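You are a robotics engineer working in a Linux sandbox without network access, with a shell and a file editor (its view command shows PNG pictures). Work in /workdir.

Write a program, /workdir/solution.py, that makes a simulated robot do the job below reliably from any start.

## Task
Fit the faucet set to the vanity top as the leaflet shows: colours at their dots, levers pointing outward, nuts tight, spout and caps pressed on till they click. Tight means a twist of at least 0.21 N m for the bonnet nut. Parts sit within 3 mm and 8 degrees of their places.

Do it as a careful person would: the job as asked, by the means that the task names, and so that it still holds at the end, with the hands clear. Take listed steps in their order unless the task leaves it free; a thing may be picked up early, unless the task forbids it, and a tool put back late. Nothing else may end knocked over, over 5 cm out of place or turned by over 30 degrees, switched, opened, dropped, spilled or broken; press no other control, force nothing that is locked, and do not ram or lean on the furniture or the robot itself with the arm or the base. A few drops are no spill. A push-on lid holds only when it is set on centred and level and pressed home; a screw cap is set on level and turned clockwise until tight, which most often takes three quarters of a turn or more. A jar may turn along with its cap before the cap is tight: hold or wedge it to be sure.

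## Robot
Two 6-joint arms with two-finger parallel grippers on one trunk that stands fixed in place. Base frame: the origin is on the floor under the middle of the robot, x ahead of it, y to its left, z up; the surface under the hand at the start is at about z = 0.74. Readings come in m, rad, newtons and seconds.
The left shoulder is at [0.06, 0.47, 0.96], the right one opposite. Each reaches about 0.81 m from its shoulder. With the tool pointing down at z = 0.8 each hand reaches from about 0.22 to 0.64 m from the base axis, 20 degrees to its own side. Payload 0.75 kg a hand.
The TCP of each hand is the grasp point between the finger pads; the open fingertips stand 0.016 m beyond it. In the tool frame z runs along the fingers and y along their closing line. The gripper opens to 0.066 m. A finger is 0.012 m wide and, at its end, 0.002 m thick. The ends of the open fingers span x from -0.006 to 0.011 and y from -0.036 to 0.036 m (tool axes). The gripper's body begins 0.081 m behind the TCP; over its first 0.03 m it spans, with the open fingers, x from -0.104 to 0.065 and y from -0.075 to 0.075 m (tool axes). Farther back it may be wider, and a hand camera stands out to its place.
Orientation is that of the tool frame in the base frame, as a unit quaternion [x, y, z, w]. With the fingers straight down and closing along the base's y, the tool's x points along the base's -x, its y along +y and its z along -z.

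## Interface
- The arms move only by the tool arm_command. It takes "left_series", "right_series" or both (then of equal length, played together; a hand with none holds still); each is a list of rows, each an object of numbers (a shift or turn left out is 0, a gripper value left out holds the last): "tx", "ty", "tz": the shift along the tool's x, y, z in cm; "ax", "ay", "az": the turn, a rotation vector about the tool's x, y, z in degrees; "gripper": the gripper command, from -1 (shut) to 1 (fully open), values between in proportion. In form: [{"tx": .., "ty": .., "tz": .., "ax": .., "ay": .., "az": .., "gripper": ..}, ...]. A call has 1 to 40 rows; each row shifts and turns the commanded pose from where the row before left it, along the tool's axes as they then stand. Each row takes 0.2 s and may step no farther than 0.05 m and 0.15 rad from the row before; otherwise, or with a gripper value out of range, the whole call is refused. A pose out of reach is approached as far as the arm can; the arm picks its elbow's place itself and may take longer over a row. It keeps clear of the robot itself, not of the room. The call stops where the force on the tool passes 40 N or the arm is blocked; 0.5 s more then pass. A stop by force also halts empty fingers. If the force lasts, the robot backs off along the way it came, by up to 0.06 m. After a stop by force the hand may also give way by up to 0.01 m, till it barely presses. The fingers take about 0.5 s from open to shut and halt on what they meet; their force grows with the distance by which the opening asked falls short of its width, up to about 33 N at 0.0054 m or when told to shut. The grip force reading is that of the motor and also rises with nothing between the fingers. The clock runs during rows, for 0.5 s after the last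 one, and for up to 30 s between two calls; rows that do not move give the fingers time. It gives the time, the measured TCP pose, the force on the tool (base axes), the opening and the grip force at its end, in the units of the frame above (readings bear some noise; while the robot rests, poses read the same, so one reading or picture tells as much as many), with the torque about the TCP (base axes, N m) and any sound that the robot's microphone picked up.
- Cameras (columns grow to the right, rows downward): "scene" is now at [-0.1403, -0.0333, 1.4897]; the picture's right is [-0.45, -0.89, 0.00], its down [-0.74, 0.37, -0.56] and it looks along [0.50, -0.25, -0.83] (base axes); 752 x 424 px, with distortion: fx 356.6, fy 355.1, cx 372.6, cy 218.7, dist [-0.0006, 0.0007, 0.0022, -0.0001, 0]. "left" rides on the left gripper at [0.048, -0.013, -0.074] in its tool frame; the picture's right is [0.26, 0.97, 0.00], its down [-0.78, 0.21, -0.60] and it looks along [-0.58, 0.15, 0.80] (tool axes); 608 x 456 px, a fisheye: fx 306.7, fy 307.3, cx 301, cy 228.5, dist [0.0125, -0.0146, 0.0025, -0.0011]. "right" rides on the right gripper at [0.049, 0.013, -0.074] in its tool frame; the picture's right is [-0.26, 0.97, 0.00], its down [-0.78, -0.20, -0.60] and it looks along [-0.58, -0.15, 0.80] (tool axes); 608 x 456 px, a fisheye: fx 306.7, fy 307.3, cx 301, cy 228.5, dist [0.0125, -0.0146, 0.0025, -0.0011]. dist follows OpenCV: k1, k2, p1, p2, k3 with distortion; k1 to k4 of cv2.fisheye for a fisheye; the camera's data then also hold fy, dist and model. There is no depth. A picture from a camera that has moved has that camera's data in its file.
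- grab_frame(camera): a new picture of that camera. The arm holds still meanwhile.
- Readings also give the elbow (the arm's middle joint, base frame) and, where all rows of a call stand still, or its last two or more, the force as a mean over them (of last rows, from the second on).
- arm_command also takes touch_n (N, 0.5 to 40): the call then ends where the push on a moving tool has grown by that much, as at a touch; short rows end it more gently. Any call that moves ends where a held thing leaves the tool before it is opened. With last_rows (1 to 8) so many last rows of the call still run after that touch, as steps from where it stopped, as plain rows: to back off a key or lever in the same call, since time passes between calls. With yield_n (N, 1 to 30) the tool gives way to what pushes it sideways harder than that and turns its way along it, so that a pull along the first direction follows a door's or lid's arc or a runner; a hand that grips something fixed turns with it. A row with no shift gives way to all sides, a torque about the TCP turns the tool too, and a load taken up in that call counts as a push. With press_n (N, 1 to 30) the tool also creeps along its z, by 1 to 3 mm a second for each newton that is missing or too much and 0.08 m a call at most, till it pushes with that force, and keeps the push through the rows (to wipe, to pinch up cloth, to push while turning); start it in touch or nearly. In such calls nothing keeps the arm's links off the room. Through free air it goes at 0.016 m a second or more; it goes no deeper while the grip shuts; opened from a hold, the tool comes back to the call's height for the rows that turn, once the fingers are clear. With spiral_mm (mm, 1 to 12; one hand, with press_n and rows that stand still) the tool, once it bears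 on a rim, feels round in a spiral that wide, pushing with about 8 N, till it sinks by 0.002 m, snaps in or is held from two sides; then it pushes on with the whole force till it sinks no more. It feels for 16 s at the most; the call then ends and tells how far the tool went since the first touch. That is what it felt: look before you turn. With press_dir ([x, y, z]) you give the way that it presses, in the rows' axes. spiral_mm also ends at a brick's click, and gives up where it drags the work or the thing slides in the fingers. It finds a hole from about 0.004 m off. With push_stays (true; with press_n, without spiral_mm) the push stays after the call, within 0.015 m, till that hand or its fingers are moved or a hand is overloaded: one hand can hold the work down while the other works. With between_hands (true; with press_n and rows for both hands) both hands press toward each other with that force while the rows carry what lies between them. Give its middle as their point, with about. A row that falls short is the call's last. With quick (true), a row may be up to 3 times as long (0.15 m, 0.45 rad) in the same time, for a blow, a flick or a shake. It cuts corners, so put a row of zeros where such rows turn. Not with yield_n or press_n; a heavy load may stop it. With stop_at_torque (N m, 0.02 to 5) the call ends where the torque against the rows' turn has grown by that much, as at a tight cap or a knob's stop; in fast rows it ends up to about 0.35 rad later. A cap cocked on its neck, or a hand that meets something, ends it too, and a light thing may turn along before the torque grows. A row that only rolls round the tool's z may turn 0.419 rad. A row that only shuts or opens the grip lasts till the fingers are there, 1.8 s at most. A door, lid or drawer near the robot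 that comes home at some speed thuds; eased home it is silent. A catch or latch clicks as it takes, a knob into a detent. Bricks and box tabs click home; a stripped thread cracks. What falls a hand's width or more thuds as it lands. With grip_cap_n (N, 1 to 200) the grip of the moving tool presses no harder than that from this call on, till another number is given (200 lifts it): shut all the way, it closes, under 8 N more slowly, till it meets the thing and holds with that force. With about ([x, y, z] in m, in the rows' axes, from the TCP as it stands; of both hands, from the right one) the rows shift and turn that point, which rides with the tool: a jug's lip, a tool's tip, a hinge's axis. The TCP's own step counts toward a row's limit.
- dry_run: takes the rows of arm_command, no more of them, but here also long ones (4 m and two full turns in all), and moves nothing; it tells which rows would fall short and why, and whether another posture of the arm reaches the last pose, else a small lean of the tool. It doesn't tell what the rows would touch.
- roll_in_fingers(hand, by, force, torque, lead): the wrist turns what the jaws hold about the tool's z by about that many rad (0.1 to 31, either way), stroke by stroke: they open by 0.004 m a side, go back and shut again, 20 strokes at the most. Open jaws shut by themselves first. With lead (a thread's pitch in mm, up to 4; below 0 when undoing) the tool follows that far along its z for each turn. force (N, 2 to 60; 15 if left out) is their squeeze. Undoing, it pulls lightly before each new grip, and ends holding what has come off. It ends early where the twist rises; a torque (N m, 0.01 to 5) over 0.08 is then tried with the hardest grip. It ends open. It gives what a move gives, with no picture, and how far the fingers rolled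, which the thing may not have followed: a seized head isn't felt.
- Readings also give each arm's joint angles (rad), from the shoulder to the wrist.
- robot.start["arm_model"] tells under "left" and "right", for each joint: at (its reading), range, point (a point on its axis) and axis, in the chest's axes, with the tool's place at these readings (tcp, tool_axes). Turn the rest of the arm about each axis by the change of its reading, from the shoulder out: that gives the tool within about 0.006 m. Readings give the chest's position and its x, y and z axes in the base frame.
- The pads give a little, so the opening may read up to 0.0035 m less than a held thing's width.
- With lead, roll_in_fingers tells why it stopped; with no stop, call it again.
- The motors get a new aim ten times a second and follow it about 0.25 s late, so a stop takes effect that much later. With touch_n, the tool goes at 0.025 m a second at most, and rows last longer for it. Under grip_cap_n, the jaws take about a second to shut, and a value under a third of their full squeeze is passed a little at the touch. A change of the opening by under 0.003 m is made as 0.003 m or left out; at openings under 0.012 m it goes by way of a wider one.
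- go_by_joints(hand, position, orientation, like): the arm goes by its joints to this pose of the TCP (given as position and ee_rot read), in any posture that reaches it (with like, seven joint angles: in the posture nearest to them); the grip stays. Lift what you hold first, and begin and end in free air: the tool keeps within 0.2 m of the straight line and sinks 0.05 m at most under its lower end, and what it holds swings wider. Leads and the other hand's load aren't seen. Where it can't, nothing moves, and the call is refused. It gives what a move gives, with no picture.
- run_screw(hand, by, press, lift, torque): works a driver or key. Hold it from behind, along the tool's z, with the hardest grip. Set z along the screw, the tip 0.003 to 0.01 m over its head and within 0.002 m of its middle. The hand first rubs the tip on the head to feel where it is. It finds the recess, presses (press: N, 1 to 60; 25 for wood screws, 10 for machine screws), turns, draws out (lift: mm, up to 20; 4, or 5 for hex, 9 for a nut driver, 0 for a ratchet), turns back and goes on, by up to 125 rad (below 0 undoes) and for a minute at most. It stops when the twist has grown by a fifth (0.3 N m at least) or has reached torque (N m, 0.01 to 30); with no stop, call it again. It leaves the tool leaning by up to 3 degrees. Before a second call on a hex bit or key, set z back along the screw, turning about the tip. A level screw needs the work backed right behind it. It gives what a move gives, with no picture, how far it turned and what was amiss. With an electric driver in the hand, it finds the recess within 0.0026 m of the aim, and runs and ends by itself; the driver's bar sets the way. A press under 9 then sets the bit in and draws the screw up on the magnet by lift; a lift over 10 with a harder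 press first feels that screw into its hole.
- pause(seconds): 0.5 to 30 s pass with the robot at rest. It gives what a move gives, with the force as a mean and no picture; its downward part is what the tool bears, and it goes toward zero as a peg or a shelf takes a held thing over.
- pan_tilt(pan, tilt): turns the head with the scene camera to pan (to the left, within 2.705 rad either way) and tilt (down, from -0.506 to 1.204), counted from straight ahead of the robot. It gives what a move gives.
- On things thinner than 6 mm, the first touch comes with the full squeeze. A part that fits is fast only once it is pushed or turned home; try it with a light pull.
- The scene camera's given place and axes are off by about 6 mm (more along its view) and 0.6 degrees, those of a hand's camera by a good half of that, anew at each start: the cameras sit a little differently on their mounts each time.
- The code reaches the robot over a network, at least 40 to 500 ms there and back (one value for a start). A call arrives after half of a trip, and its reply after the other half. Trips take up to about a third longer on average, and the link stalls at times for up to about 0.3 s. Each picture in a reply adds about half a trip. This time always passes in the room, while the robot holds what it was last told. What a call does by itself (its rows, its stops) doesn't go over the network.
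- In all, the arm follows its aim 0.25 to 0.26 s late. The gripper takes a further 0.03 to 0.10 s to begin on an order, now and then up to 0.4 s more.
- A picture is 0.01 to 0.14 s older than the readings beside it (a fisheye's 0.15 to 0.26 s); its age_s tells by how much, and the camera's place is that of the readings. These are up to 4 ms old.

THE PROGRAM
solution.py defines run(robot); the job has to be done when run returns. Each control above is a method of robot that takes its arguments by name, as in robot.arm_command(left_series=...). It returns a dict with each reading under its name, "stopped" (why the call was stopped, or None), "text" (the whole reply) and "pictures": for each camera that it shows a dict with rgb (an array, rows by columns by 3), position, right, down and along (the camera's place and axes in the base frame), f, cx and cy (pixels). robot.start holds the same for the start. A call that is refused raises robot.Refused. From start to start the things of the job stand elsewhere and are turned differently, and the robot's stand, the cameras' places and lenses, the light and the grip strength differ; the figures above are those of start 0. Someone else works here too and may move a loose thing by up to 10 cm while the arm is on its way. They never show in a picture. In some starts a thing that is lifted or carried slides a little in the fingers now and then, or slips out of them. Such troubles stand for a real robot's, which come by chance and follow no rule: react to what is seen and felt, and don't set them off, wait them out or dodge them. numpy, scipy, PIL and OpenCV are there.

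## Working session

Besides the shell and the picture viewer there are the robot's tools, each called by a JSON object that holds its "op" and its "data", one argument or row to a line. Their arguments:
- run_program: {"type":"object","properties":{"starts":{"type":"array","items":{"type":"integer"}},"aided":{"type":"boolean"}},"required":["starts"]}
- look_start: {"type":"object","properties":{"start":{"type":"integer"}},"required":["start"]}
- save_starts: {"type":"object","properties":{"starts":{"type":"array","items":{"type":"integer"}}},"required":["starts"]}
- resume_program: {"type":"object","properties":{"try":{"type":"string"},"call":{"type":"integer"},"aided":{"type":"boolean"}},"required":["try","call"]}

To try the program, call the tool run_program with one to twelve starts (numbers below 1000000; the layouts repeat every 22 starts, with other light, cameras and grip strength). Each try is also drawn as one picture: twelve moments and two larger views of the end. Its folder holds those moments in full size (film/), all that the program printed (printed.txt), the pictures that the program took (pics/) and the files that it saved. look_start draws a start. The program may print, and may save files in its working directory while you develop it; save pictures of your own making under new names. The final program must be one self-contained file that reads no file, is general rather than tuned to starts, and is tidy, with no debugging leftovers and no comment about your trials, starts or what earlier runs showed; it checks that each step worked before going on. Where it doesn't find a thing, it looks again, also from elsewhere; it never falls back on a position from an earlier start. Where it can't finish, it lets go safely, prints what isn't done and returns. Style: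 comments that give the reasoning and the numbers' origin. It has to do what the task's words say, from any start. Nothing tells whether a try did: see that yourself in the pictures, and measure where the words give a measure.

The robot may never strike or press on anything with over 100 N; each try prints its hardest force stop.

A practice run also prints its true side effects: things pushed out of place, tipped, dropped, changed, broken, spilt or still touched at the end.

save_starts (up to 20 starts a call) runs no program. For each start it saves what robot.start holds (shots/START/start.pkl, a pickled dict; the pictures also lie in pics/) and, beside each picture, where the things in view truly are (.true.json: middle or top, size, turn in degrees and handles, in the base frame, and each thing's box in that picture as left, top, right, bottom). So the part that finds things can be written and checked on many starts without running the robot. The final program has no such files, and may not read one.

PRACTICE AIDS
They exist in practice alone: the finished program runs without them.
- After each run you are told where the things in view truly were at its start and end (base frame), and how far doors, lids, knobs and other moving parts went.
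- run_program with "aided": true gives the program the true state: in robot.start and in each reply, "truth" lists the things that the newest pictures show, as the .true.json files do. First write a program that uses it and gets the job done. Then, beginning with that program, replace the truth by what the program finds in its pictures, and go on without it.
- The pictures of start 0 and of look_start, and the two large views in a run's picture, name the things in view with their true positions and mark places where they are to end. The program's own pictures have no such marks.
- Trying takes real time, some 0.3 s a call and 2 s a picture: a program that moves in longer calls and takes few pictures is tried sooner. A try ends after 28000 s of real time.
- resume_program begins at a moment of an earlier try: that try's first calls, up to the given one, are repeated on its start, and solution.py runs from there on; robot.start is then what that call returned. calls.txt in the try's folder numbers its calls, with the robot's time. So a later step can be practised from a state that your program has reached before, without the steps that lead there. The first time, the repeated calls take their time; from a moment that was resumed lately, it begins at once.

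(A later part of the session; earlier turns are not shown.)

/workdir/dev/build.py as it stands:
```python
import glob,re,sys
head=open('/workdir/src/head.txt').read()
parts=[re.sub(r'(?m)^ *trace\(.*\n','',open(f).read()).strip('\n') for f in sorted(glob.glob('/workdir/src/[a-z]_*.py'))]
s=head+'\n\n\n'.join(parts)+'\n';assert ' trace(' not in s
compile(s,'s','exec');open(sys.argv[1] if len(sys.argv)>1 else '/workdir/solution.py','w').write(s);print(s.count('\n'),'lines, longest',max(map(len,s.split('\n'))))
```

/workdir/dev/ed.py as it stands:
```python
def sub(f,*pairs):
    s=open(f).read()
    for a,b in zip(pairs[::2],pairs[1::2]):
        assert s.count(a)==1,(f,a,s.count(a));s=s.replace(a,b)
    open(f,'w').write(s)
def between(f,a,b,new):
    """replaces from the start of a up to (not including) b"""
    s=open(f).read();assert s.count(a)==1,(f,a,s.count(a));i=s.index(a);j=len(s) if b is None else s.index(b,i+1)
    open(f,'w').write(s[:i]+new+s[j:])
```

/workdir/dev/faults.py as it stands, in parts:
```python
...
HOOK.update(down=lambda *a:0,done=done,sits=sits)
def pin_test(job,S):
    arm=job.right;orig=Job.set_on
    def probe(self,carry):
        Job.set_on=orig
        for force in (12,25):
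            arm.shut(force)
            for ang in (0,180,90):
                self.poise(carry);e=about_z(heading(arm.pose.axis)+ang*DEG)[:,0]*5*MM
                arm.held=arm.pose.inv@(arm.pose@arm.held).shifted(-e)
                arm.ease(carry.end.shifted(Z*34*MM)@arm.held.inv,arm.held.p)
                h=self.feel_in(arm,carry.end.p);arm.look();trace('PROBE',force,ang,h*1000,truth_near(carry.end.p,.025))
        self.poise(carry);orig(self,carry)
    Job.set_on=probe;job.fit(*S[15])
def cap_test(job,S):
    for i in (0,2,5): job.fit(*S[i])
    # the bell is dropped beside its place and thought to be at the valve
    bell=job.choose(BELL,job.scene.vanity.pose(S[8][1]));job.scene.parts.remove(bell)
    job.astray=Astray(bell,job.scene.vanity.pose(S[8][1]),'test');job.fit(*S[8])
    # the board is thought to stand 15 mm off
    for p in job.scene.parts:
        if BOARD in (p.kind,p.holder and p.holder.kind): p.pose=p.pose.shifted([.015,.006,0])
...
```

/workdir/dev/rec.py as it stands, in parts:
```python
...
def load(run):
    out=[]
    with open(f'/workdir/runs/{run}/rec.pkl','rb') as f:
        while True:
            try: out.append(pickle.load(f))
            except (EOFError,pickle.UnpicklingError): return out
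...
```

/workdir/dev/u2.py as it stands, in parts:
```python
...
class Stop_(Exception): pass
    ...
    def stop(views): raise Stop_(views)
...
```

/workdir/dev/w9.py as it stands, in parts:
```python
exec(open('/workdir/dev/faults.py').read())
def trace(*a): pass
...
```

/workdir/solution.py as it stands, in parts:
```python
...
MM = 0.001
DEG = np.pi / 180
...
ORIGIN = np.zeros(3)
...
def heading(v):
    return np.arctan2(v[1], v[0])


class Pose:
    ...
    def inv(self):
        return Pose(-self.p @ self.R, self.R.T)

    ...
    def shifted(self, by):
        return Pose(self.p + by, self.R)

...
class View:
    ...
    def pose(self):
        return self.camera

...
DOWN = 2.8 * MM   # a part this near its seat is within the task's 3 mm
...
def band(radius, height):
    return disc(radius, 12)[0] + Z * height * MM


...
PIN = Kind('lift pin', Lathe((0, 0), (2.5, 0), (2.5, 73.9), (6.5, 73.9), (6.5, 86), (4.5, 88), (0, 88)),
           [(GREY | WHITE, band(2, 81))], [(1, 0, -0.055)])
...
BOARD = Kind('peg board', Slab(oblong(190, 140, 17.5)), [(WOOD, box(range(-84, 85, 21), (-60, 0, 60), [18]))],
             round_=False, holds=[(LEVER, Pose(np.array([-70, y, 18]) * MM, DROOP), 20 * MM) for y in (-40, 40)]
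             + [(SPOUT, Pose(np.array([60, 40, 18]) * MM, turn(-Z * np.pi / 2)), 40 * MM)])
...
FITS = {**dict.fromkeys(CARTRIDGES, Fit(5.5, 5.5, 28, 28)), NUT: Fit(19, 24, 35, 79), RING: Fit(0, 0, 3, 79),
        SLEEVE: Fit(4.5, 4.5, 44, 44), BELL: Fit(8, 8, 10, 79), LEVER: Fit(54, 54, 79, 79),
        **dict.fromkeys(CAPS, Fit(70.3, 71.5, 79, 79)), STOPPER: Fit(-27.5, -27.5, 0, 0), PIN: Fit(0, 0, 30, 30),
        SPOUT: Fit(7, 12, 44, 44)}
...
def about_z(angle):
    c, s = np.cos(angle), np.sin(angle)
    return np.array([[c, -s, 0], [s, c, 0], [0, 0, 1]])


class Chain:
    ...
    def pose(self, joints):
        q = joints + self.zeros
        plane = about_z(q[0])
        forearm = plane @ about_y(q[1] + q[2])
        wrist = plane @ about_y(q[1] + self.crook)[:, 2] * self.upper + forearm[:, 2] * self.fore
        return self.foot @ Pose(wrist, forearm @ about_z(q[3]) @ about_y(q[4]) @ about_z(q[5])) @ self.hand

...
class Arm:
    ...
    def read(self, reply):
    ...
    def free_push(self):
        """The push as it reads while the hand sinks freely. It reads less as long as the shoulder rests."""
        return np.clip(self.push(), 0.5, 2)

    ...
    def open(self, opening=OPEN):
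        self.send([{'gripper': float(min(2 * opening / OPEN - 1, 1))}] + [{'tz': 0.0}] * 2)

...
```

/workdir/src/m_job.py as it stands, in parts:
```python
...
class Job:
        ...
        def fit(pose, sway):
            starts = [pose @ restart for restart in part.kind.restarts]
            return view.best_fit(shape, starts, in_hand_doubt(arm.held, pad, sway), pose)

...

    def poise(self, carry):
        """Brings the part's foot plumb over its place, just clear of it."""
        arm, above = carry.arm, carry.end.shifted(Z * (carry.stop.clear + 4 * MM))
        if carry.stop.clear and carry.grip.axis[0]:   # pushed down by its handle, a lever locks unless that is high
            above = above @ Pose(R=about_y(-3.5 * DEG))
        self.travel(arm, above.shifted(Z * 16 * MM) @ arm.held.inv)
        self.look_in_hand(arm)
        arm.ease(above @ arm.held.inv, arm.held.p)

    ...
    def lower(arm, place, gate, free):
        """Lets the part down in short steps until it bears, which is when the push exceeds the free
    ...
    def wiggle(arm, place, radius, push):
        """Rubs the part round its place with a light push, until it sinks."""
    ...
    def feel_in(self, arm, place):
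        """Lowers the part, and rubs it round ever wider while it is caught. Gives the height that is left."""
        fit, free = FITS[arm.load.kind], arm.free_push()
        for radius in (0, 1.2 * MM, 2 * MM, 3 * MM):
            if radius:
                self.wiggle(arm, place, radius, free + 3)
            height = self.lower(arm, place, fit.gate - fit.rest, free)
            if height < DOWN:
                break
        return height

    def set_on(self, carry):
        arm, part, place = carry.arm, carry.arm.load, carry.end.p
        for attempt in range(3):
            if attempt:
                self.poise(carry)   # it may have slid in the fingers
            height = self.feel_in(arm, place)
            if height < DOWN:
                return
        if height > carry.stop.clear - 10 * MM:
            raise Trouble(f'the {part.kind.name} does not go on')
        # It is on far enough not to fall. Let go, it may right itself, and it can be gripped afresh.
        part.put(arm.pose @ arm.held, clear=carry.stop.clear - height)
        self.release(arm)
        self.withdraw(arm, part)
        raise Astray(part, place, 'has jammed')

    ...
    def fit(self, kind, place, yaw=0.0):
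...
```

View /workdir/pics/m1.png

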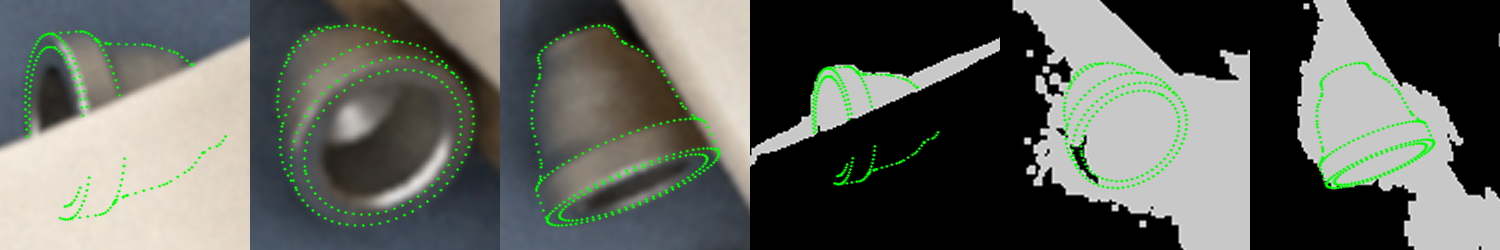

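```bash
cd /workdir; cat src/k_plan.py; cat src/z_run.py; cat src/head.txt
```

```text
# ---------------------------------------------------------------- planning

def cloud_of(arm):
    """Points of the hand and of what it holds."""
    points = hand_points(arm.opening)
    return points if arm.load is None else np.r_[points, arm.held(arm.load.kind.points)]


def ascent(arm, start, level):
    """Joint angles from a posture up to a level, as plumb as the arm's reach allows."""
    pose, path = arm.chain.pose(start), [start]
    inward, rise = unit((arm.shoulder - pose.p) * [1, 1, 0]), max(level - pose.p[2], 0)
    for step in np.diff(np.linspace(0, rise, int(np.ceil(rise / 0.025)) + 1)):
        postures = (arm.reach(pose.shifted(Z * step + inward * i * MM), 0.03, path[-1]) for i in range(0, 48, 3))
        # Where the wrist can't keep the hand as it is, the shoulder alone lifts it.
        raised = path[-1] - np.eye(6)[1] * step / norm((pose.p - arm.shoulder)[:2])
        path.append(next((q for q in postures if q is not None), raised))
        pose = arm.chain.pose(path[-1])
    return path


def route(arm, goal, terrain):
    """The lowest way up, across and down to the goal that clears everything."""
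    cloud, end = cloud_of(arm), arm.reach(goal)
    if end is None:
        raise Trouble(f'the {arm.side} hand cannot reach')
    for level in np.arange(TABLE + 0.05, TABLE + 0.45, 0.03):
        up, down = ascent(arm, arm.q, level), ascent(arm, end, level)
        across = arm.sweep(up[-1], down[-1])
        if all(terrain.headroom(arm.chain.pose(q)(cloud), 20 * MM) > 18 * MM for q in [up[-1]] + across):
            return up[1:] + across + down[-2::-1]
    raise Trouble(f'the {arm.side} hand finds no free way')


def strain(arm, q):
    """What a posture costs: a nearly straight elbow or wrist steers badly."""
    return (3 * max(0, 0.9 - q[2] + arm.chain.crook) ** 2 + 6 * max(0, 0.6 - abs(q[4])) ** 2
            + 0.3 * q[3] ** 2 + 0.06 * q[5] ** 2)


def rate(arm, hand, cloud, terrain, rise):
    """The cost of having the hand there and drawing it straight up; infinite if it can't be."""
    if hand.axis[2] > -0.3 or abs(hand.R[2, 1]) > 0.8:   # the fingers have to come down on either side
        return np.inf
    low, high = (arm.reach(hand.shifted(Z * height), 0.04) for height in (-5 * MM, rise))
    if low is None or high is None or max(abs(low[3]), abs(high[3])) > 1.4 or low[4] * high[4] < 0:
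        return np.inf
    points = hand(cloud)
    # The vanity's rim and the robot's stand overhang, so tips that come aslant may reach a little way under them.
    under = (points[:, 2] < TABLE + 28 * MM) & (terrain.height(points, 4 * MM) > DECK - MM)
    points[under, :2] -= hand.axis[:2] * (25 if hand.p[0] < 0.2 else 12) * MM
    squeezes = ((2, 0, np.inf), (2, 1.5, 0.5), (4, 0, 2), (8, 0, 0.7), (20, 0, 0.2))   # mm beside, mm below, cost
    return strain(arm, high) + sum(cost for beside, below, cost in squeezes
                                   if terrain.headroom(points, beside * MM) < below * MM)


class Stop:
    """A pose in which a part rests, is held aloft for the other hand, or dangles on its tip; and
    how far it has to rise from there to be clear."""

    def __init__(self, pose, clear=0.0, aloft=False, dangling=False):
        self.pose, self.clear, self.aloft, self.dangling = pose, clear, aloft, dangling


def laid(lever):
    """No hand can turn a lever right over on the table. But if it dangles by its hub and is drawn
    backward on its tip, it pivots between the fingers and comes to lie like this."""
    flat = LEVER.resting(LEVER.stands, heading(lever.R[:, 1]) - np.pi / 2)
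    return Pose([*(lever(PIVOT.point) - 85 * MM * flat.R[:, 0])[:2], TABLE + flat.p[2]], flat.R)


def laying(hand, lever):
    """The hand's poses for that: level at first, lest the tip dig in, and ever more upright."""
    hub = lever(PIVOT.point)
    way = laid(lever)(PIVOT.point) - hub + Z * 4 * MM
    return [hand.turned(turn(lever.R[:, 1] * 35 * DEG * s), hub).shifted(way * [s, s, s * s])
            for s in np.linspace(0, 1, 16)]


class Carry:
    """A way to take a part to a stop: the arm, its grip and grasp, and the part's pose at the end."""

    def __init__(self, cost=np.inf, arm=None, grip=None, grasp=None, stop=None, end=None):
        self.cost, self.arm, self.grip, self.grasp, self.stop, self.end = cost, arm, grip, grasp, stop, end


TURNS = [Pose(R=turn(Z * yaw * DEG)) for yaw in range(0, 360, 15)]


def turns(arm, kind, grip, grasp, stop, terrain):
    """A round part may be turned at will: the turns in which the grasp does at the stop, with
    their costs, the best first."""
    cloud, found = hand_points(grip.gape), []
    for way in TURNS if kind.round else TURNS[:1]:
        hand = stop.pose @ way @ grasp
        cost = rate(arm, hand, cloud, terrain, max(stop.clear, 15 * MM) + 22 * MM)
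        if cost < np.inf and stop.dangling:
            cost = max(rate(arm, pose, cloud, terrain, 30 * MM) for pose in laying(hand, stop.pose))
        if cost < np.inf:
            tilt = np.arccos(min(-hand.axis[2], 1))
            found.append((cost + tilt ** 2 + 0.25 * tilt + hand.R[2, 1] ** 2, way))
    return sorted(found, key=lambda pair: pair[0])


def takings(arm, kind, grips, start, terrain, misses=()):
    """The ways to take a part, the best first. Hand poses like those that have missed cost more."""
    def penalty(hand):
        return sum(3 * np.exp(-norm(hand.twist_to(miss) / np.repeat([0.03, 0.6], 3)) ** 2) for miss in misses)

    found = []
    for grip in grips:
        for grasp in grip.grasps(kind):
            found += cheapest(Carry(cost + grip.cost + penalty(start.pose @ way @ grasp), arm, grip, way @ grasp)
                              for cost, way in turns(arm, kind, grip, grasp, start, terrain))[:1]
    return cheapest(found)[:20]


def carries(kind, ways, stop, terrain):
    """Those of the ways that also do at the stop, the best first."""
    return cheapest(Carry(taking.cost + cost, taking.arm, taking.grip, taking.grasp, stop, stop.pose @ way)
                    for taking in ways
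                    for cost, way in turns(taking.arm, kind, taking.grip, taking.grasp, stop, terrain))


def cheapest(ways):
    return sorted(ways, key=lambda way: way.cost)


class Planner:
    """Finds the next carry on a part's best way to its goal, which only the right arm reaches."""

    def __init__(self, scene, part, goal, misses):
        self.scene, self.part, self.kind, self.goal, self.misses = scene, part, part.kind, goal, misses
        self.right, self.left = scene.arms
        self.terrain, self.fallen = scene.terrain([part]), part.pose.axis[2] < 0.7

    def passes(self, arm):
        return self.kind is PIN and arm is self.left and not self.fallen

    def finish(self, start, giver=None):
        """The best carry from a stop to the goal. At a stop aloft, the giver's hand is in the way."""
        grips, terrain = [grip for grip in GRIPS[self.kind] if not grip.rough], self.terrain
        if giver:
            terrain = self.scene.terrain([self.part], [giver(body) for body in hand_bodies(OPEN / 2)])
        ways = takings(self.right, self.kind, grips, start, terrain, self.misses)
        return (carries(self.kind, ways, self.goal, terrain) + [Carry()])[0]

    def stops(self, arm, leaning=()):
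        """Free places on the table and on the vanity's rim that suit this arm and the right one;
        and last, such where the part leans with one of the given directions down."""
        kind = self.kind
        table = box(range(-260, 41, 30), both(*range(270, 481, 30)), [-85])
        rim = box(range(-180, -50, 30), both(171), [0])[:0 if kind in CARTRIDGES else None]   # they topple easily
        points = sorted(self.scene.vanity.pose(np.r_[table, rim]),
                        key=lambda point: sum((norm(point - a.shoulder) - 0.45) ** 2 for a in (arm, self.right)))
        low = [point for point in points if point[2] < DECK - MM and point[0] > 0.27]
        roomy = [point for point in low if self.terrain.height(point, 60 * MM) < DECK - 0.03]

        def free(places, posture, **how):
            body, near = posture(kind.points), self.terrain.height
            if how:
                body = np.r_[body, laid(posture)(kind.points)]
            return [Stop(posture.shifted(place), **how) for place in places
                    if near(place + body, 16 * MM).max() < place[2] + MM
                    and near(place + 1.3 * body).min() > place[2] - 2 * MM]

        def lying(downs, **how):
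            return [stop for posture in kind.postures(downs, 45) for stop in free(roomy, posture, **how)[:8:4]]

        def leads_on(stop):
            ways = takings(arm, kind, GRIPS[kind], stop, self.terrain)
            return any(way.cost < 8 for onward in stops for way in carries(kind, ways, onward, self.terrain))

        if self.passes(arm):
            return [Stop(Pose(point + Z * 0.11), aloft=True) for point in low[:6:2]]
        yaws = () if kind in (PIN, SPOUT) else range(0, 1 if kind.round else 360, 90)
        stops = [stop for yaw in yaws
                 for stop in free(points, kind.resting(kind.stands, yaw * DEG))[:16:2 if kind.round else 5]]
        sides = kind.falls[:1 if kind.round else 2] * int(self.fallen)
        if kind is LEVER and self.part.pose.axis[2] < -0.7:
            stops, sides = lying([(0.91, 0, -0.41)], dangling=True), [OVER]
        # What has fallen over may first have to be laid where the hand gets at it better.
        return stops + [stop for stop in lying([*sides, *leaning]) if kind is not LEVER or leads_on(stop)]

    def search(self, unseen):
        """Looks two carries ahead. A way on that isn't in sight by then is taken to cost so much."""
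        kind, start = self.kind, Stop(self.part.pose, self.part.clear)
        held = [Carry(0.0, arm, arm.grip, arm.held.inv) for arm in self.scene.arms if arm.load]
        best = Carry()
        if not held:
            best = self.finish(start)
        elif self.left.load and kind is PIN:
            best = self.finish(start, self.left.pose)
        elif self.right.load and not self.right.grip.rough:
            best = (carries(kind, held, self.goal, self.terrain) + [best])[0]
        total, detour = best.cost, 1.5
        for arm in () if total < (np.inf if held else 2) else [held[0].arm] if held else self.scene.arms:
            grips = PASSING if self.passes(arm) else GRIPS[kind]
            stops = self.stops(arm)
            ways = stops and (held or takings(arm, kind, grips, start, self.terrain, self.misses))
            for stop in stops:
                ways = [way for way in ways if way.cost + detour < total]
                for first in carries(kind, ways, stop, self.terrain)[:24 if stop.aloft else 1:2]:
                    if first.cost + detour < total:
                        # The giver is taken to be a little higher, as the part may slide down in its fingers.
                        giver = first.end.shifted(Z * 6 * MM) @ first.grasp if stop.aloft else None
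                        rest = self.finish(Stop(laid(first.end) if stop.dangling else first.end), giver).cost
                        if not stop.aloft:   # more upright is better in any case
                            rest = min(rest, 10 if first.end.axis[2] > start.pose.axis[2] + 0.5 else unseen)
                        if first.cost + detour + rest < total:
                            best, total = first, first.cost + detour + rest
        trace('plan', self.part, best, total)
        return best

    def next_carry(self):
        for unseen in (np.inf, np.inf, 30):
            carry = self.search(unseen)
            if carry.arm:
                return carry
            self.terrain.pare()
        if self.right.load or self.left.load:
            raise Trouble(f'no way was found to carry the {self.kind.name}')
        raise Astray(self.part, self.part.middle, 'lies where no hand can grip it')   # or it was seen amiss


def plan_strokes(arm, nut, terrain):
    """The hand's poses, 5 degrees apart, through the longest clockwise stroke round a nut.
    The farther away the nut is, the more the hand has to be tilted."""
    cloud, best, merit = hand_points(NUT_GRIP.gape), [], 0
    for tilt in np.arange(0, 40, 4) * DEG:
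        stroke = []
        for yaw in arm.bearing(nut) + np.arange(100, -101, -5) * DEG:
            hand = Pose(nut) @ NUT_GRIP.grasp(yaw, tilt) @ Pose(X * 2 * MM)   # the nut nearer the wrist's axis
            stroke = stroke + [hand] if rate(arm, hand, cloud, terrain, 14 * MM) < 1.2 else []
            if len(stroke) / (1 + 8 * tilt) > merit:
                best, merit = stroke, len(stroke) / (1 + 8 * tilt)
    if len(best) < 5:
        raise Trouble('the hand has no room to turn the nut')
    return best


def viewpoint(arm, target, distance, yaw=0.0, tilt=0.0, lean=0.0):
    """A hand pose that has the target in the part of the picture beyond the fingertips; tilted
    further where the arm is too short."""
    bearing = arm.bearing(target)
    for more in np.arange(0, 80, 3) * DEG:
        R = turn(about_z(bearing)[:, 1] * -more) @ hand_axes(bearing + yaw, tilt, lean)
        pose = Pose(target - R @ (arm.mount.p + distance * unit([-0.25, 0, 1])), R)
        if arm.reach(pose, 0.12) is not None:
            return pose
    return None


def lookouts(arm, target, distance, tilts, terrain):
    """Three hand poses from which the target is in plain sight: the nearest, then the most different."""
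    eyes, chosen = {}, []
    for yaw, tilt in itertools.product(range(-75, 76, 25), tilts):
        pose = viewpoint(arm, target, distance, yaw * DEG, tilt * DEG)
        if pose and abs(arm.reach(pose)[3]) < 1.2 and terrain.headroom(pose(hand_points(OPEN)), 20 * MM) > 18 * MM:
            eyes[pose] = pose(arm.mount.p)
    plain = [pose for pose, eye in eyes.items()
             if terrain.headroom(np.linspace(target + 0.04 * unit(eye - target), eye, 40), 8 * MM) > 0]
    while eyes and len(chosen) < min(3, len(eyes)):
        def novelty(pose):
            return min([norm(eyes[pose] - eyes[other]) for other in chosen],
                       default=-0.1 * norm(arm.pose.twist_to(pose))) + (pose in plain)

        chosen.append(max((pose for pose in eyes if pose not in chosen), key=novelty))
    return chosen
def run(robot):
    job, todo = Job(robot), steps(0)
    try:
        job.survey()
        todo = steps(job.scene.red_side)
        while todo:
            job.fit(*todo[0])
            todo.pop(0)
        print('The faucet set is fitted.')
    except GivenUp as trouble:
        print(f'Stopped, as {trouble}. Not fitted:', ', '.join(kind.name for kind, *_ in todo))
    job.clear_hands()
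"""Fits a widespread faucet set to a vanity top, in the order of its leaflet.

The arms read their poses only to some millimetres and degrees, far less finely than the parts
fit. So the hand cameras find all things by their outlines, and each sighting also calibrates the
arm. The right arm fits the parts; the left one brings it those that lie out of its reach.
"""
```

```bash
cd /workdir; cat dev/ed.py; cat dev/tr.py | head -80; grep -n "PROBE\|lower\|wiggle\|hand" runs/045_start305/out.txt | head -90
```

```text
def sub(f,*pairs):
    s=open(f).read()
    for a,b in zip(pairs[::2],pairs[1::2]):
        assert s.count(a)==1,(f,a,s.count(a));s=s.replace(a,b)
    open(f,'w').write(s)
def between(f,a,b,new):
    """replaces from the start of a up to (not including) b"""
    s=open(f).read();assert s.count(a)==1,(f,a,s.count(a));i=s.index(a);j=len(s) if b is None else s.index(b,i+1)
    open(f,'w').write(s[:i]+new+s[j:])
import rec,time,traceback
TR={'ims':[],'n':0,'low':[]}
def f1(v): return '('+' '.join('%.1f'%x for x in np.ravel(v))+')'
def f0(v): return '('+' '.join('%.0f'%x for x in np.ravel(v))+')'
def keep(view,items,label):
    os.makedirs('tr',exist_ok=True);TR['n']+=1
    try: cv2.imwrite('tr/%04d_%s.png'%(TR['r'].n,label.split()[0]),crop(view,items,250,label='            '+label,pad=1.6))
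    except Exception: pass
RUNS=('lower','turn','wiggle','press')
def trace(w,*a):
    n=TR['r'].n
    if w=='FAIL':
        if isinstance(a[0],ValueError): traceback.print_exc(limit=-3,file=sys.stdout)
        TR['fails']=TR.get('fails',0)+1+3*('nowhere' in str(a[0]) or 'not found' in str(a[0]))
        if TR['fails']>TR.get('maxfail',7): raise RuntimeError('too many: '+str(a[0]))
    if w=='hunt' and not TR.get('go') or w in('sight','vanity') and not TR.get('go') or w=='ease' and a[1][2]<-.001: return
    if w=='lower': TR['low'].append((-a[1]*1000,a[0].push()));return
    if TR['low']:
        L=TR['low'];TR['low']=[]
        print('\n' if TR.get('last') in RUNS else '',n,'  lower',len(L),'free %.1f'%L[0][1],'max %.1f'%max(norm(o[:2]) for o,p in L),*[f1(o)+'%.0f'%p for o,p in L[-3:]]);TR['last']=None
    if w!=TR.get('last') and TR.get('last') in RUNS: print()
    if w in RUNS or w=='ease':
        if w!=TR.get('last'): print(n,' ',w,end=' ')
        print('%.0f:%.0f'%(norm(a[1][:2])*1000,a[0].torque[2]*100) if w=='turn' else f1(-a[1]*1000)+'%.0f'%a[0].push(),end=' ')
    elif w=='hunt': print(n,'  hunt',a[0].name,*['%.2f/%.2f%s'%(*r[:2],f0(np.r_[r[2].middle*1000,np.arccos(np.clip(r[2].pose.axis[2],-1,1))/DEG])) for r in a[1][:3]])
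    elif w=='sight':
        v,t,m=a;print(n,'  sight',t.kind.name,'%.2f/%.2f'%(m.score,m.seen),f1((m.pose.p-t.pose.p)*1000));keep(v,[(Exposed(t.kind.shape,t.sunk),m.pose)],'see %.2f'%m.score)
    elif w=='vanity':
        v,t,m=a;print(n,'  vanity %.2f/%.2f'%(m.score,m.seen),f1(((m.pose@t.pose.inv)(v.hand.p)-v.hand.p)*1000))
    elif w=='hand':
        v,t,m=a;h=v.arm.held;pickle.dump(dict(n=n,kind=t.kind.name,mount=(v.arm.mount.p,v.arm.mount.R),held=(h.p,h.R),hand=(v.hand.p,v.hand.R),opening=v.opening,pad=v.arm.grip.pad,side=v.arm.side),open('hand.pkl','ab'));g=v.hand.inv@(m.pose or v.hand@h);c=v.arm.grip.point
        print(n,'  hand %.2f/%.2f'%(m.score,m.seen),f1(g(c)*1000),'d',f1((g(c)-h(c))*1000),'rot',f1(turn_of(g.R@h.R.T)/DEG),'w%.1f'%(v.opening*1000));keep(v,[(t.kind.shape,v.hand@g)],'hand %.2f'%m.score)
    elif w=='shut': print(n,' ',w,'%.1f of %.1f'%(a[0].opening*1000,a[1].width*1000),a[0].reply[a[0].side+'_grip_force'])
    elif w=='plan':
        p,c=a[:2];print(n,'PLAN',p.kind.name,f0(p.pose.p*1000),'cost',f1(a[2:]),'t%.0f'%time.process_time(),end=' ')
        print(*((c.arm.side,'g%g tilt %.0f/%.0f'%(c.grip.cost,np.arctan2(-c.grasp.R[2,0],-c.grasp.R[2,2])/DEG,np.arcsin(c.grasp.R[2,1])/DEG),'q',f1(c.arm.chain.joints(p.pose@c.grasp)),f1(c.arm.chain.joints(c.end@c.grasp)),'to',f0(c.end.p*1000)) if c.arm else ()))
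    elif w in HOOK: HOOK[w](*a)
    else: print(n,' ',w,*[f1(x) if isinstance(x,(np.ndarray,float)) else x for x in a])
    TR['last']=w
HOOK={}
def said(arm): return ' / '.join(l for l in arm.reply['text'].split('\n') if not l.startswith(('left_','right_','chest','head','clock','right joints','left joints')))
def begin(robot):
    cv2.setNumThreads(1);TR['r']=rec.Rec(robot);sys.stdout=open('out.txt','w',buffering=1);return TR['r'],int(os.getcwd().split('start')[-1].split('_')[0])
def resume(robot,path):
    job=load_state(path,robot)
    for a in job.arms: a.read(robot.start)
    TR['go']=1
    return job
def truth_near(p,r=.06):
    return '; '.join('%s %s t%s y%s'%(t['name'].split()[-1],f0(np.array(t['centre'])*1000),t['tilt'],t['yaw']) for t in TR['r'].last.get('truth',[]) if 'centre' in t and norm(np.array(t['centre'][:2])-p[:2])<r)
def views_of(run,state,ns=None):
    job=load_state(f'/workdir/runs/{run}/{state}.pkl');L=rec.load(run);V={}
    for n in ns or range(int(state.split('_')[1])+1):
        if L[n][0]=='grab_frame':
            a=getattr(job,L[n][1]['camera']);pic=rec.decode(L[n][2])['pictures'][a.side];r=[l[2] for l in L[:n+1] if a.side+'_gripper_width' in l[2]][-1]
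            V[n]=HandView(a,pic,a.nominal.joints(camera_of(pic)@a.read_mount.inv,np.delete(r[a.side+'_joint angles'],2)*a.signs),r[a.side+'_gripper_width']);V[n].raw=pic['rgb']
    return job,V
def state_after(run,n,before=False):
    S=sorted(int(f.split('_')[-1][:-4]) for f in glob.glob(f'/workdir/runs/{run}/done_*.pkl'))
    return 'done_%d'%(max(s for s in S if s<=n) if before else next((s for s in S if s>=n),S[-1]))
def observations(name):
    for o in pickle.load(open(f'/tmp/obs_{name}.pkl','rb')):
        v=View({**o['pic'],'rgb':cv2.imdecode(o['pic']['rgb'],1)},Pose(*o['cam']));v.clear=np.unpackbits(o['clear']).reshape(456,608);v.hand=Pose(*o['hand']);v.raw=cv2.imdecode(o['pic']['rgb'],1)
        yield o,v,Pose(*o['pose'])
5:54   hand 0.73/0.78 (3.6 -0.1 10.6) d (0.4 -0.1 1.0) rot (-0.1 -0.5 0.2) w12.1
7:59   ease (0.2 1.2 -0.4)0 62   hand 0.72/0.78 (3.7 -0.1 10.5) d (0.0 -0.0 -0.1) rot (0.0 -0.3 -0.0) w12.1
9:66   ease (0.7 1.8 -0.5)0 (1.1 0.6 0.5)1  74   lower 4 free 0.7 max 2.6 (0.1 0.5 31.3)1 (0.7 0.7 30.1)1 (2.3 1.1 30.0)3
10:74   wiggle (0.8 0.4 29.1)2 (0.9 0.5 29.1)4 (0.9 0.5 29.1)4 (0.9 0.5 29.1)4 (1.0 0.5 29.1)4 (0.9 0.4 29.0)3 
11: 81   lower 1 free 3.0 max 1.6 (1.3 0.9 29.0)3
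12:81   wiggle (0.9 -0.0 28.4)3 (0.7 0.2 28.3)3 (-0.9 -0.1 27.8)4 (1.0 -0.7 27.6)3 (1.1 1.0 27.3)4 (0.8 1.0 27.2)3 
13: 88   lower 1 free 4.2 max 1.4 (0.8 1.1 27.2)4
14:88   wiggle (-1.2 -0.4 25.9)2 (-1.2 -2.4 25.9)4 (-0.5 -1.9 25.8)5 (2.0 -0.4 25.7)2 (1.5 1.5 25.2)2 (0.5 2.6 25.3)3 
15: 96   lower 2 free 2.7 max 1.0 (0.1 1.0 24.6)3 (0.1 1.0 23.3)5
16:96   PROBE 12 0 (23.3) pin (521 -346 899) t1 y-73.0
17:98   hand 0.74/0.79 (0.2 0.1 2.8) d (-7.3 0.2 -4.5) rot (0.2 -2.6 -0.4) w12.1
19:102   ease (0.1 1.0 0.7)0 (0.4 0.3 0.1)0  119   lower 12 free 0.5 max 2.4 (0.7 -0.3 2.8)1 (1.0 -0.3 0.5)2 (2.4 -0.0 0.5)4
20:119   PROBE 12 180 (0.5) pin (516 -351 869) t3 y-73.0
21:121   hand 0.75/0.79 (-0.3 0.1 4.5) d (3.5 -0.0 -1.3) rot (0.3 -3.0 -0.5) w12.1
23:125   ease (0.1 -0.2 -1.2)0 (0.1 0.9 -0.9)1  133   lower 4 free 0.7 max 1.9 (-1.1 -0.8 30.6)1 (0.9 0.7 30.3)2 (1.8 0.7 30.1)5
24:133   wiggle (2.0 0.2 30.1)2 (0.5 -1.3 28.7)4 (1.0 -1.7 28.4)4 (0.9 -0.8 28.3)3 (0.5 0.3 28.3)2 (0.7 1.0 28.2)3 
25: 140   lower 1 free 4.3 max 1.4 (1.4 -0.5 27.9)4
26:140   wiggle (0.3 -0.1 27.7)3 (-0.2 -2.1 26.9)3 (-0.4 -1.5 27.1)3 (-0.1 0.8 26.9)3 (0.9 1.0 26.5)4 (-0.2 1.7 26.2)3 
27: 147   lower 1 free 3.6 max 1.5 (-0.2 1.5 26.1)4
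28:147   wiggle (-3.4 -1.7 24.0)4 
29: 148   lower 1 free 3.9 max 3.8 (-3.4 -1.7 24.0)4
30:148   PROBE 12 90 (24.0) pin (513 -346 899) t1 y-71.0
31:151   hand 0.36/0.68 (-0.4 -5.1 2.3) d (-0.1 -0.1 -2.2) rot (0.7 0.3 -1.3) w9.5
33:155   ease (-0.3 1.1 0.5)0 (-0.6 -0.2 -0.1)0  173   lower 13 free 0.5 max 1.1 (-0.3 0.5 -1.6)1 (-0.6 0.9 -3.6)1 (-0.8 0.7 -5.9)1
34:173   PROBE 25 0 (-5.9) pin (520 -341 870) t4 y-75.0
35:175   hand 0.31/0.67 (4.0 -4.8 -1.3) d (0.3 0.5 -0.8) rot (-0.3 0.2 0.7) w9.5
37:180   ease (0.3 -0.2 -0.5)1 (0.5 1.0 0.5)1  190   lower 6 free 0.7 max 2.4 (0.1 0.4 26.0)1 (0.1 0.2 23.3)0 (2.2 0.8 23.2)4
38:190   wiggle (2.4 0.6 23.1)3 (1.8 0.4 23.0)4 (1.3 0.1 23.1)3 (1.2 0.1 23.1)3 (1.0 0.1 23.0)4 (1.0 0.2 22.9)5 
39: 197   lower 1 free 4.4 max 2.0 (1.8 0.8 23.1)4
40:197   wiggle (1.9 0.8 23.0)3 (1.6 0.5 22.9)4 (1.7 0.5 22.9)4 (1.5 0.4 22.9)3 (1.5 0.5 22.9)5 (1.2 0.3 22.7)2 
41: 204   lower 1 free 4.0 max 1.9 (1.8 0.8 22.7)4
42:204   wiggle (1.9 0.7 22.7)2 (0.5 -0.1 22.5)5 (0.3 -0.1 22.6)2 (0.6 -0.2 22.8)4 (2.0 0.3 22.7)5 (2.2 0.5 22.7)2 
43: 211   lower 1 free 2.9 max 2.2 (2.1 0.6 22.6)3
44:211   PROBE 25 180 (22.6) pin (518 -344 899) t4 y-75.0
45:213   hand 0.31/0.68 (0.1 -4.8 0.5) d (0.5 0.2 -1.8) rot (0.0 0.2 -0.0) w9.4
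47:217   ease (0.5 -0.1 -0.3)1 (0.3 0.1 0.1)1  234   lower 13 free 0.8 max 1.3 (0.7 0.3 -0.8)1 (0.8 0.3 -2.5)1 (0.2 -0.0 -5.0)1
48:234   PROBE 25 90 (-5.0) pin (514 -340 871) t4 y-75.0
49:236   hand 0.17/0.56 (-2.2 -9.8 3.3) d (-1.4 0.2 0.9) rot (0.1 -0.2 -0.2) w9.4
51:240   ease (-1.5 0.7 -1.2)0  252   lower 13 free 0.4 max 2.1 (1.6 0.6 -0.8)1 (1.5 0.4 -3.4)1 (2.0 0.7 -5.9)1
190:During handling of the above exception, another exception occurred:
```

```bash
cd /workdir; cat > /tmp/e1.py <<'EOF'
exec(open('dev/ed.py').read())
sub('src/m_job.py',
'''    def poise(self, carry):
        """Brings the part's foot plumb over its place, just clear of it."""
        arm, above = carry.arm, carry.end.shifted(Z * (carry.stop.clear + 4 * MM))
''','''    def poise(self, carry, aside=ORIGIN):
        """Brings the part's foot plumb over its place, just clear of it."""
        arm, above = carry.arm, carry.end.shifted(aside + Z * (carry.stop.clear + 4 * MM))
''',
'''        fit, free = FITS[arm.load.kind], arm.free_push()
        for radius in (0, 1.2 * MM, 2 * MM, 3 * MM):
            if radius:
                self.wiggle(arm, place, radius, free + 3)
            height = self.lower(arm, place, fit.gate - fit.rest, free)
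            if height < DOWN:
                break
        return height
''','''        fit, free = FITS[arm.load.kind], arm.free_push()
        height = self.lower(arm, place, fit.gate - fit.rest, free)
        # A push of 3 N drives the pin's knob up between the fingers, so it can't be rubbed. If it
        # seems to go below its seat, that has happened, and it may have passed beside its guide.
        if arm.load.kind is PIN:
            return height if height > -4 * MM else np.inf
        for radius in (1.2 * MM, 2 * MM, 3 * MM):
            if height > DOWN:
                self.wiggle(arm, place, radius, free + 3)
                height = self.lower(arm, place, fit.gate - fit.rest, free)
        return height
''',
'''        for attempt in range(3):
            if attempt:
                self.poise(carry)   # it may have slid in the fingers
            height = self.feel_in(arm, place)
''','''        further = band(2.5, 0)[::3] if part.kind is PIN else [ORIGIN]   # its guide takes it from 3 mm off
        for attempt, aside in enumerate([ORIGIN, ORIGIN, *further]):
            if attempt:
                self.poise(carry, aside)   # it may have slid in the fingers
            height = self.feel_in(arm, place + aside)
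''')
between('dev/faults.py','def pin_test','def run','''def pin_test(job,S):
    arm=job.right;orig=Job.look_in_hand;n=[0]
    def biased(self,a):
        # the pin is seen 4.5 mm off, every time
        if a is arm and n[0]: a.held=n[0]@a.held
        orig(self,a)
        if a is arm:
            e=about_z(heading(arm.pose.axis)+90*DEG)[:,0]*4.5*MM;h=arm.held
            arm.held=arm.pose.inv@(arm.pose@arm.held).shifted(-e);n[0]=h@arm.held.inv
    Job.look_in_hand=biased;job.fit(*S[15])
def cap_test(job,S):
    for i in (0,2,5,8): job.fit(*S[i])
    # the board is thought to stand 15 mm off
    for p in job.scene.parts:
        if BOARD in (p.kind,p.holder and p.holder.kind): p.pose=p.pose.shifted([.015,.006,0])
    job.fit(*S[10])
    orig=Job.press
    def skip(arm): Job.press=staticmethod(orig)
    Job.press=staticmethod(skip);job.fit(*S[12])
''')
EOF
python3 /tmp/e1.py && python3 dev/build.py && cp solution.py dev/built_2205.py && cat dev/lib.py | head -20 && cp dev/faults.py solution.py
```

```text
2269 lines, longest 120
import glob,sys,pickle,os
sys.path.insert(0,'/workdir/dev')
for _f in sorted(glob.glob('/workdir/src/[a-z]_*.py')): exec(compile(open(_f).read(),_f,'exec'))
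np.set_printoptions(precision=2,suppress=True,linewidth=200)
def crop(view,items,size=300,rgb=None,pad=1.25,label='',box=None):
    """items: (shape,pose)"""
    O=[view.outline(s,p)[1] for s,p in items];A=np.concatenate(O)
    A=np.clip(A,0,[608,456]);c=(A.min(0)+A.max(0))/2;h=max((A.max(0)-A.min(0)).max()*pad/2,15)
    if box: c=np.array(box[:2],float);h=box[2]
    k=size/2/h
    M=np.array([[-k,0,size/2+k*c[0]],[0,-k,size/2+k*c[1]]])
    im=cv2.warpAffine((view.rgb if rgb is None else rgb).astype(np.uint8)[:,:,::-1],M,(size,size),flags=cv2.INTER_CUBIC)
    for j,o in enumerate(O):
        for p,s in zip(o,view.shows(o)):
            q=M@[p[0],p[1],1];cv2.circle(im,(int(q[0]*8),int(q[1]*8)),6,[(0,255,0),(255,0,255),(0,255,255)][j%3] if s else (0,0,255),-1,cv2.LINE_AA,3)
    cv2.putText(im,label,(2,12),0,.4,(0,0,0),3);cv2.putText(im,label,(2,12),0,.4,(255,255,255))
    return im
def sheet(ims,cols=5,name='m1'):
    ims=list(ims)
    while len(ims)%cols: ims.append(ims[0]*0)
```

{"op": "run_program", "data": {
  "starts": [305,311],
  "aided": true
}}

```text
start 305: the program ran to its end; ended at 206 s after 121 calls; force stops 0; side effects: none; picture: runs/046_start305/film.png
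truly, at the start (base frame, m): red-banded cartridge middle [0.577, -0.014, 0.782], turned -61.0 degrees; handle bell middle [0.433, 0.028, 0.763], turned -95.0 degrees; faucet lever middle [0.589, -0.639, 0.766], turned -123.0 degrees; blue-banded cartridge middle [0.518, 0.091, 0.782], turned -61.0 degrees; handle bell middle [0.435, -0.748, 0.763], turned -58.0 degrees; faucet lever middle [0.656, -0.683, 0.766], turned -123.0 degrees; base ring middle [0.353, -0.115, 0.744], turned -108.0 degrees; base ring middle [0.296, -0.632, 0.744], turned -66.0 degrees; base ring middle [0.313, 0.04, 0.744], turned -101.0 degrees; seal sleeve middle [0.236, -0.034, 0.749], turned -114.0 degrees; lift pin middle [0.547, 0.038, 0.79], turned -61.0 degrees; drain stopper middle [0.302, -0.79, 0.762], turned -87.0 degrees; bonnet nut middle [0.435, -0.076, 0.749], turned -97.0 degrees; red index cap middle [0.245, -0.71, 0.747], turned -73.0 degrees; blue index cap middle [0.373, 0.027, 0.747], turned -59.0 degrees; faucet spout middle [0.569, -0.746, 0.829], turned -123.0 degrees
truly, at the end (base frame, m): red-banded cartridge middle [0.577, -0.014, 0.782], turned -61.0 degrees; handle bell middle [0.433, 0.028, 0.763], turned -95.0 degrees; faucet lever middle [0.589, -0.639, 0.766], turned -123.0 degrees; blue-banded cartridge middle [0.518, 0.091, 0.782], turned -61.0 degrees; handle bell middle [0.435, -0.748, 0.763], turned -58.0 degrees; faucet lever middle [0.656, -0.683, 0.766], turned -123.0 degrees; base ring middle [0.353, -0.115, 0.744], turned -108.0 degrees; base ring middle [0.296, -0.632, 0.744], turned -66.0 degrees; base ring middle [0.313, 0.04, 0.744], turned -101.0 degrees; seal sleeve middle [0.236, -0.034, 0.749], turned -114.0 degrees; lift pin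 middle [0.517, -0.35, 0.869], turned -73.0 degrees; drain stopper middle [0.302, -0.79, 0.762], turned -87.0 degrees; bonnet nut middle [0.435, -0.076, 0.749], turned -97.0 degrees; red index cap middle [0.245, -0.71, 0.747], turned -73.0 degrees; bonnet nut middle [0.409, -0.621, 0.749], turned -127.0 degrees; blue index cap middle [0.373, 0.027, 0.747], turned -59.0 degrees

start 311: the program ran to its end; ended at 979 s after 480 calls; force stops 0; side effects: none; picture: runs/046_start311/film.png
truly, at the start (base frame, m): red-banded cartridge middle [0.567, 0.038, 0.782], turned -117.0 degrees; handle bell middle [0.484, 0.054, 0.763], turned -87.0 degrees; faucet lever middle [0.526, -0.668, 0.766], turned -78.0 degrees; blue-banded cartridge middle [0.621, 0.146, 0.782], turned -117.0 degrees; handle bell middle [0.393, -0.672, 0.763], turned -64.0 degrees; faucet lever middle [0.604, -0.651, 0.766], turned -78.0 degrees; base ring middle [0.39, -0.035, 0.744], turned -92.0 degrees; base ring middle [0.371, -0.583, 0.744], turned -76.0 degrees; base ring middle [0.394, 0.091, 0.744], turned -92.0 degrees; seal sleeve middle [0.317, -0.078, 0.749], turned -108.0 degrees; lift pin middle [0.594, 0.092, 0.79], turned -117.0 degrees; drain stopper middle [0.442, -0.755, 0.762], turned -100.0 degrees; bonnet nut middle [0.464, -0.031, 0.749], turned -106.0 degrees; red index cap middle [0.293, -0.67, 0.747], turned -70.0 degrees; bonnet nut middle [0.476, -0.554, 0.749], turned -106.0 degrees; blue index cap middle [0.453, 0.158, 0.747], turned -113.0 degrees
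truly, at the end (base frame, m): red-banded cartridge middle [0.527, -0.198, 0.867], turned -105.0 degrees; handle bell middle [0.528, -0.198, 0.856], turned -135.0 degrees; faucet lever middle [0.524, -0.668, 0.765], turned -77.0 degrees; blue-banded cartridge middle [0.62, 0.143, 0.782], turned -117.0 degrees; handle bell middle [0.393, -0.672, 0.763], turned -64.0 degrees; faucet lever middle [0.527, -0.168, 0.887], turned 90.0 degrees; base ring middle [0.528, -0.198, 0.829], turned -60.0 degrees; base ring middle [0.371, -0.583, 0.744], turned -76.0 degrees; base ring middle [0.394, 0.091, 0.744], turned -92.0 degrees; seal sleeve middle [0.317, -0.078, 0.749], turned -108.0 degrees; lift pin middle [0.593, 0.09, 0.79], turned -117.0 degrees; drain stopper middle [0.442, -0.755, 0.762], turned -100.0 degrees; bonnet nut middle [0.528, -0.199, 0.853], turned -93.0 degrees; bonnet nut middle [0.476, -0.554, 0.749], turned -106.0 degrees; blue index cap middle [0.453, 0.158, 0.747], turned -113.0 degrees; faucet spout middle [0.587, -0.756, 0.829], turned -77.0 degrees
```

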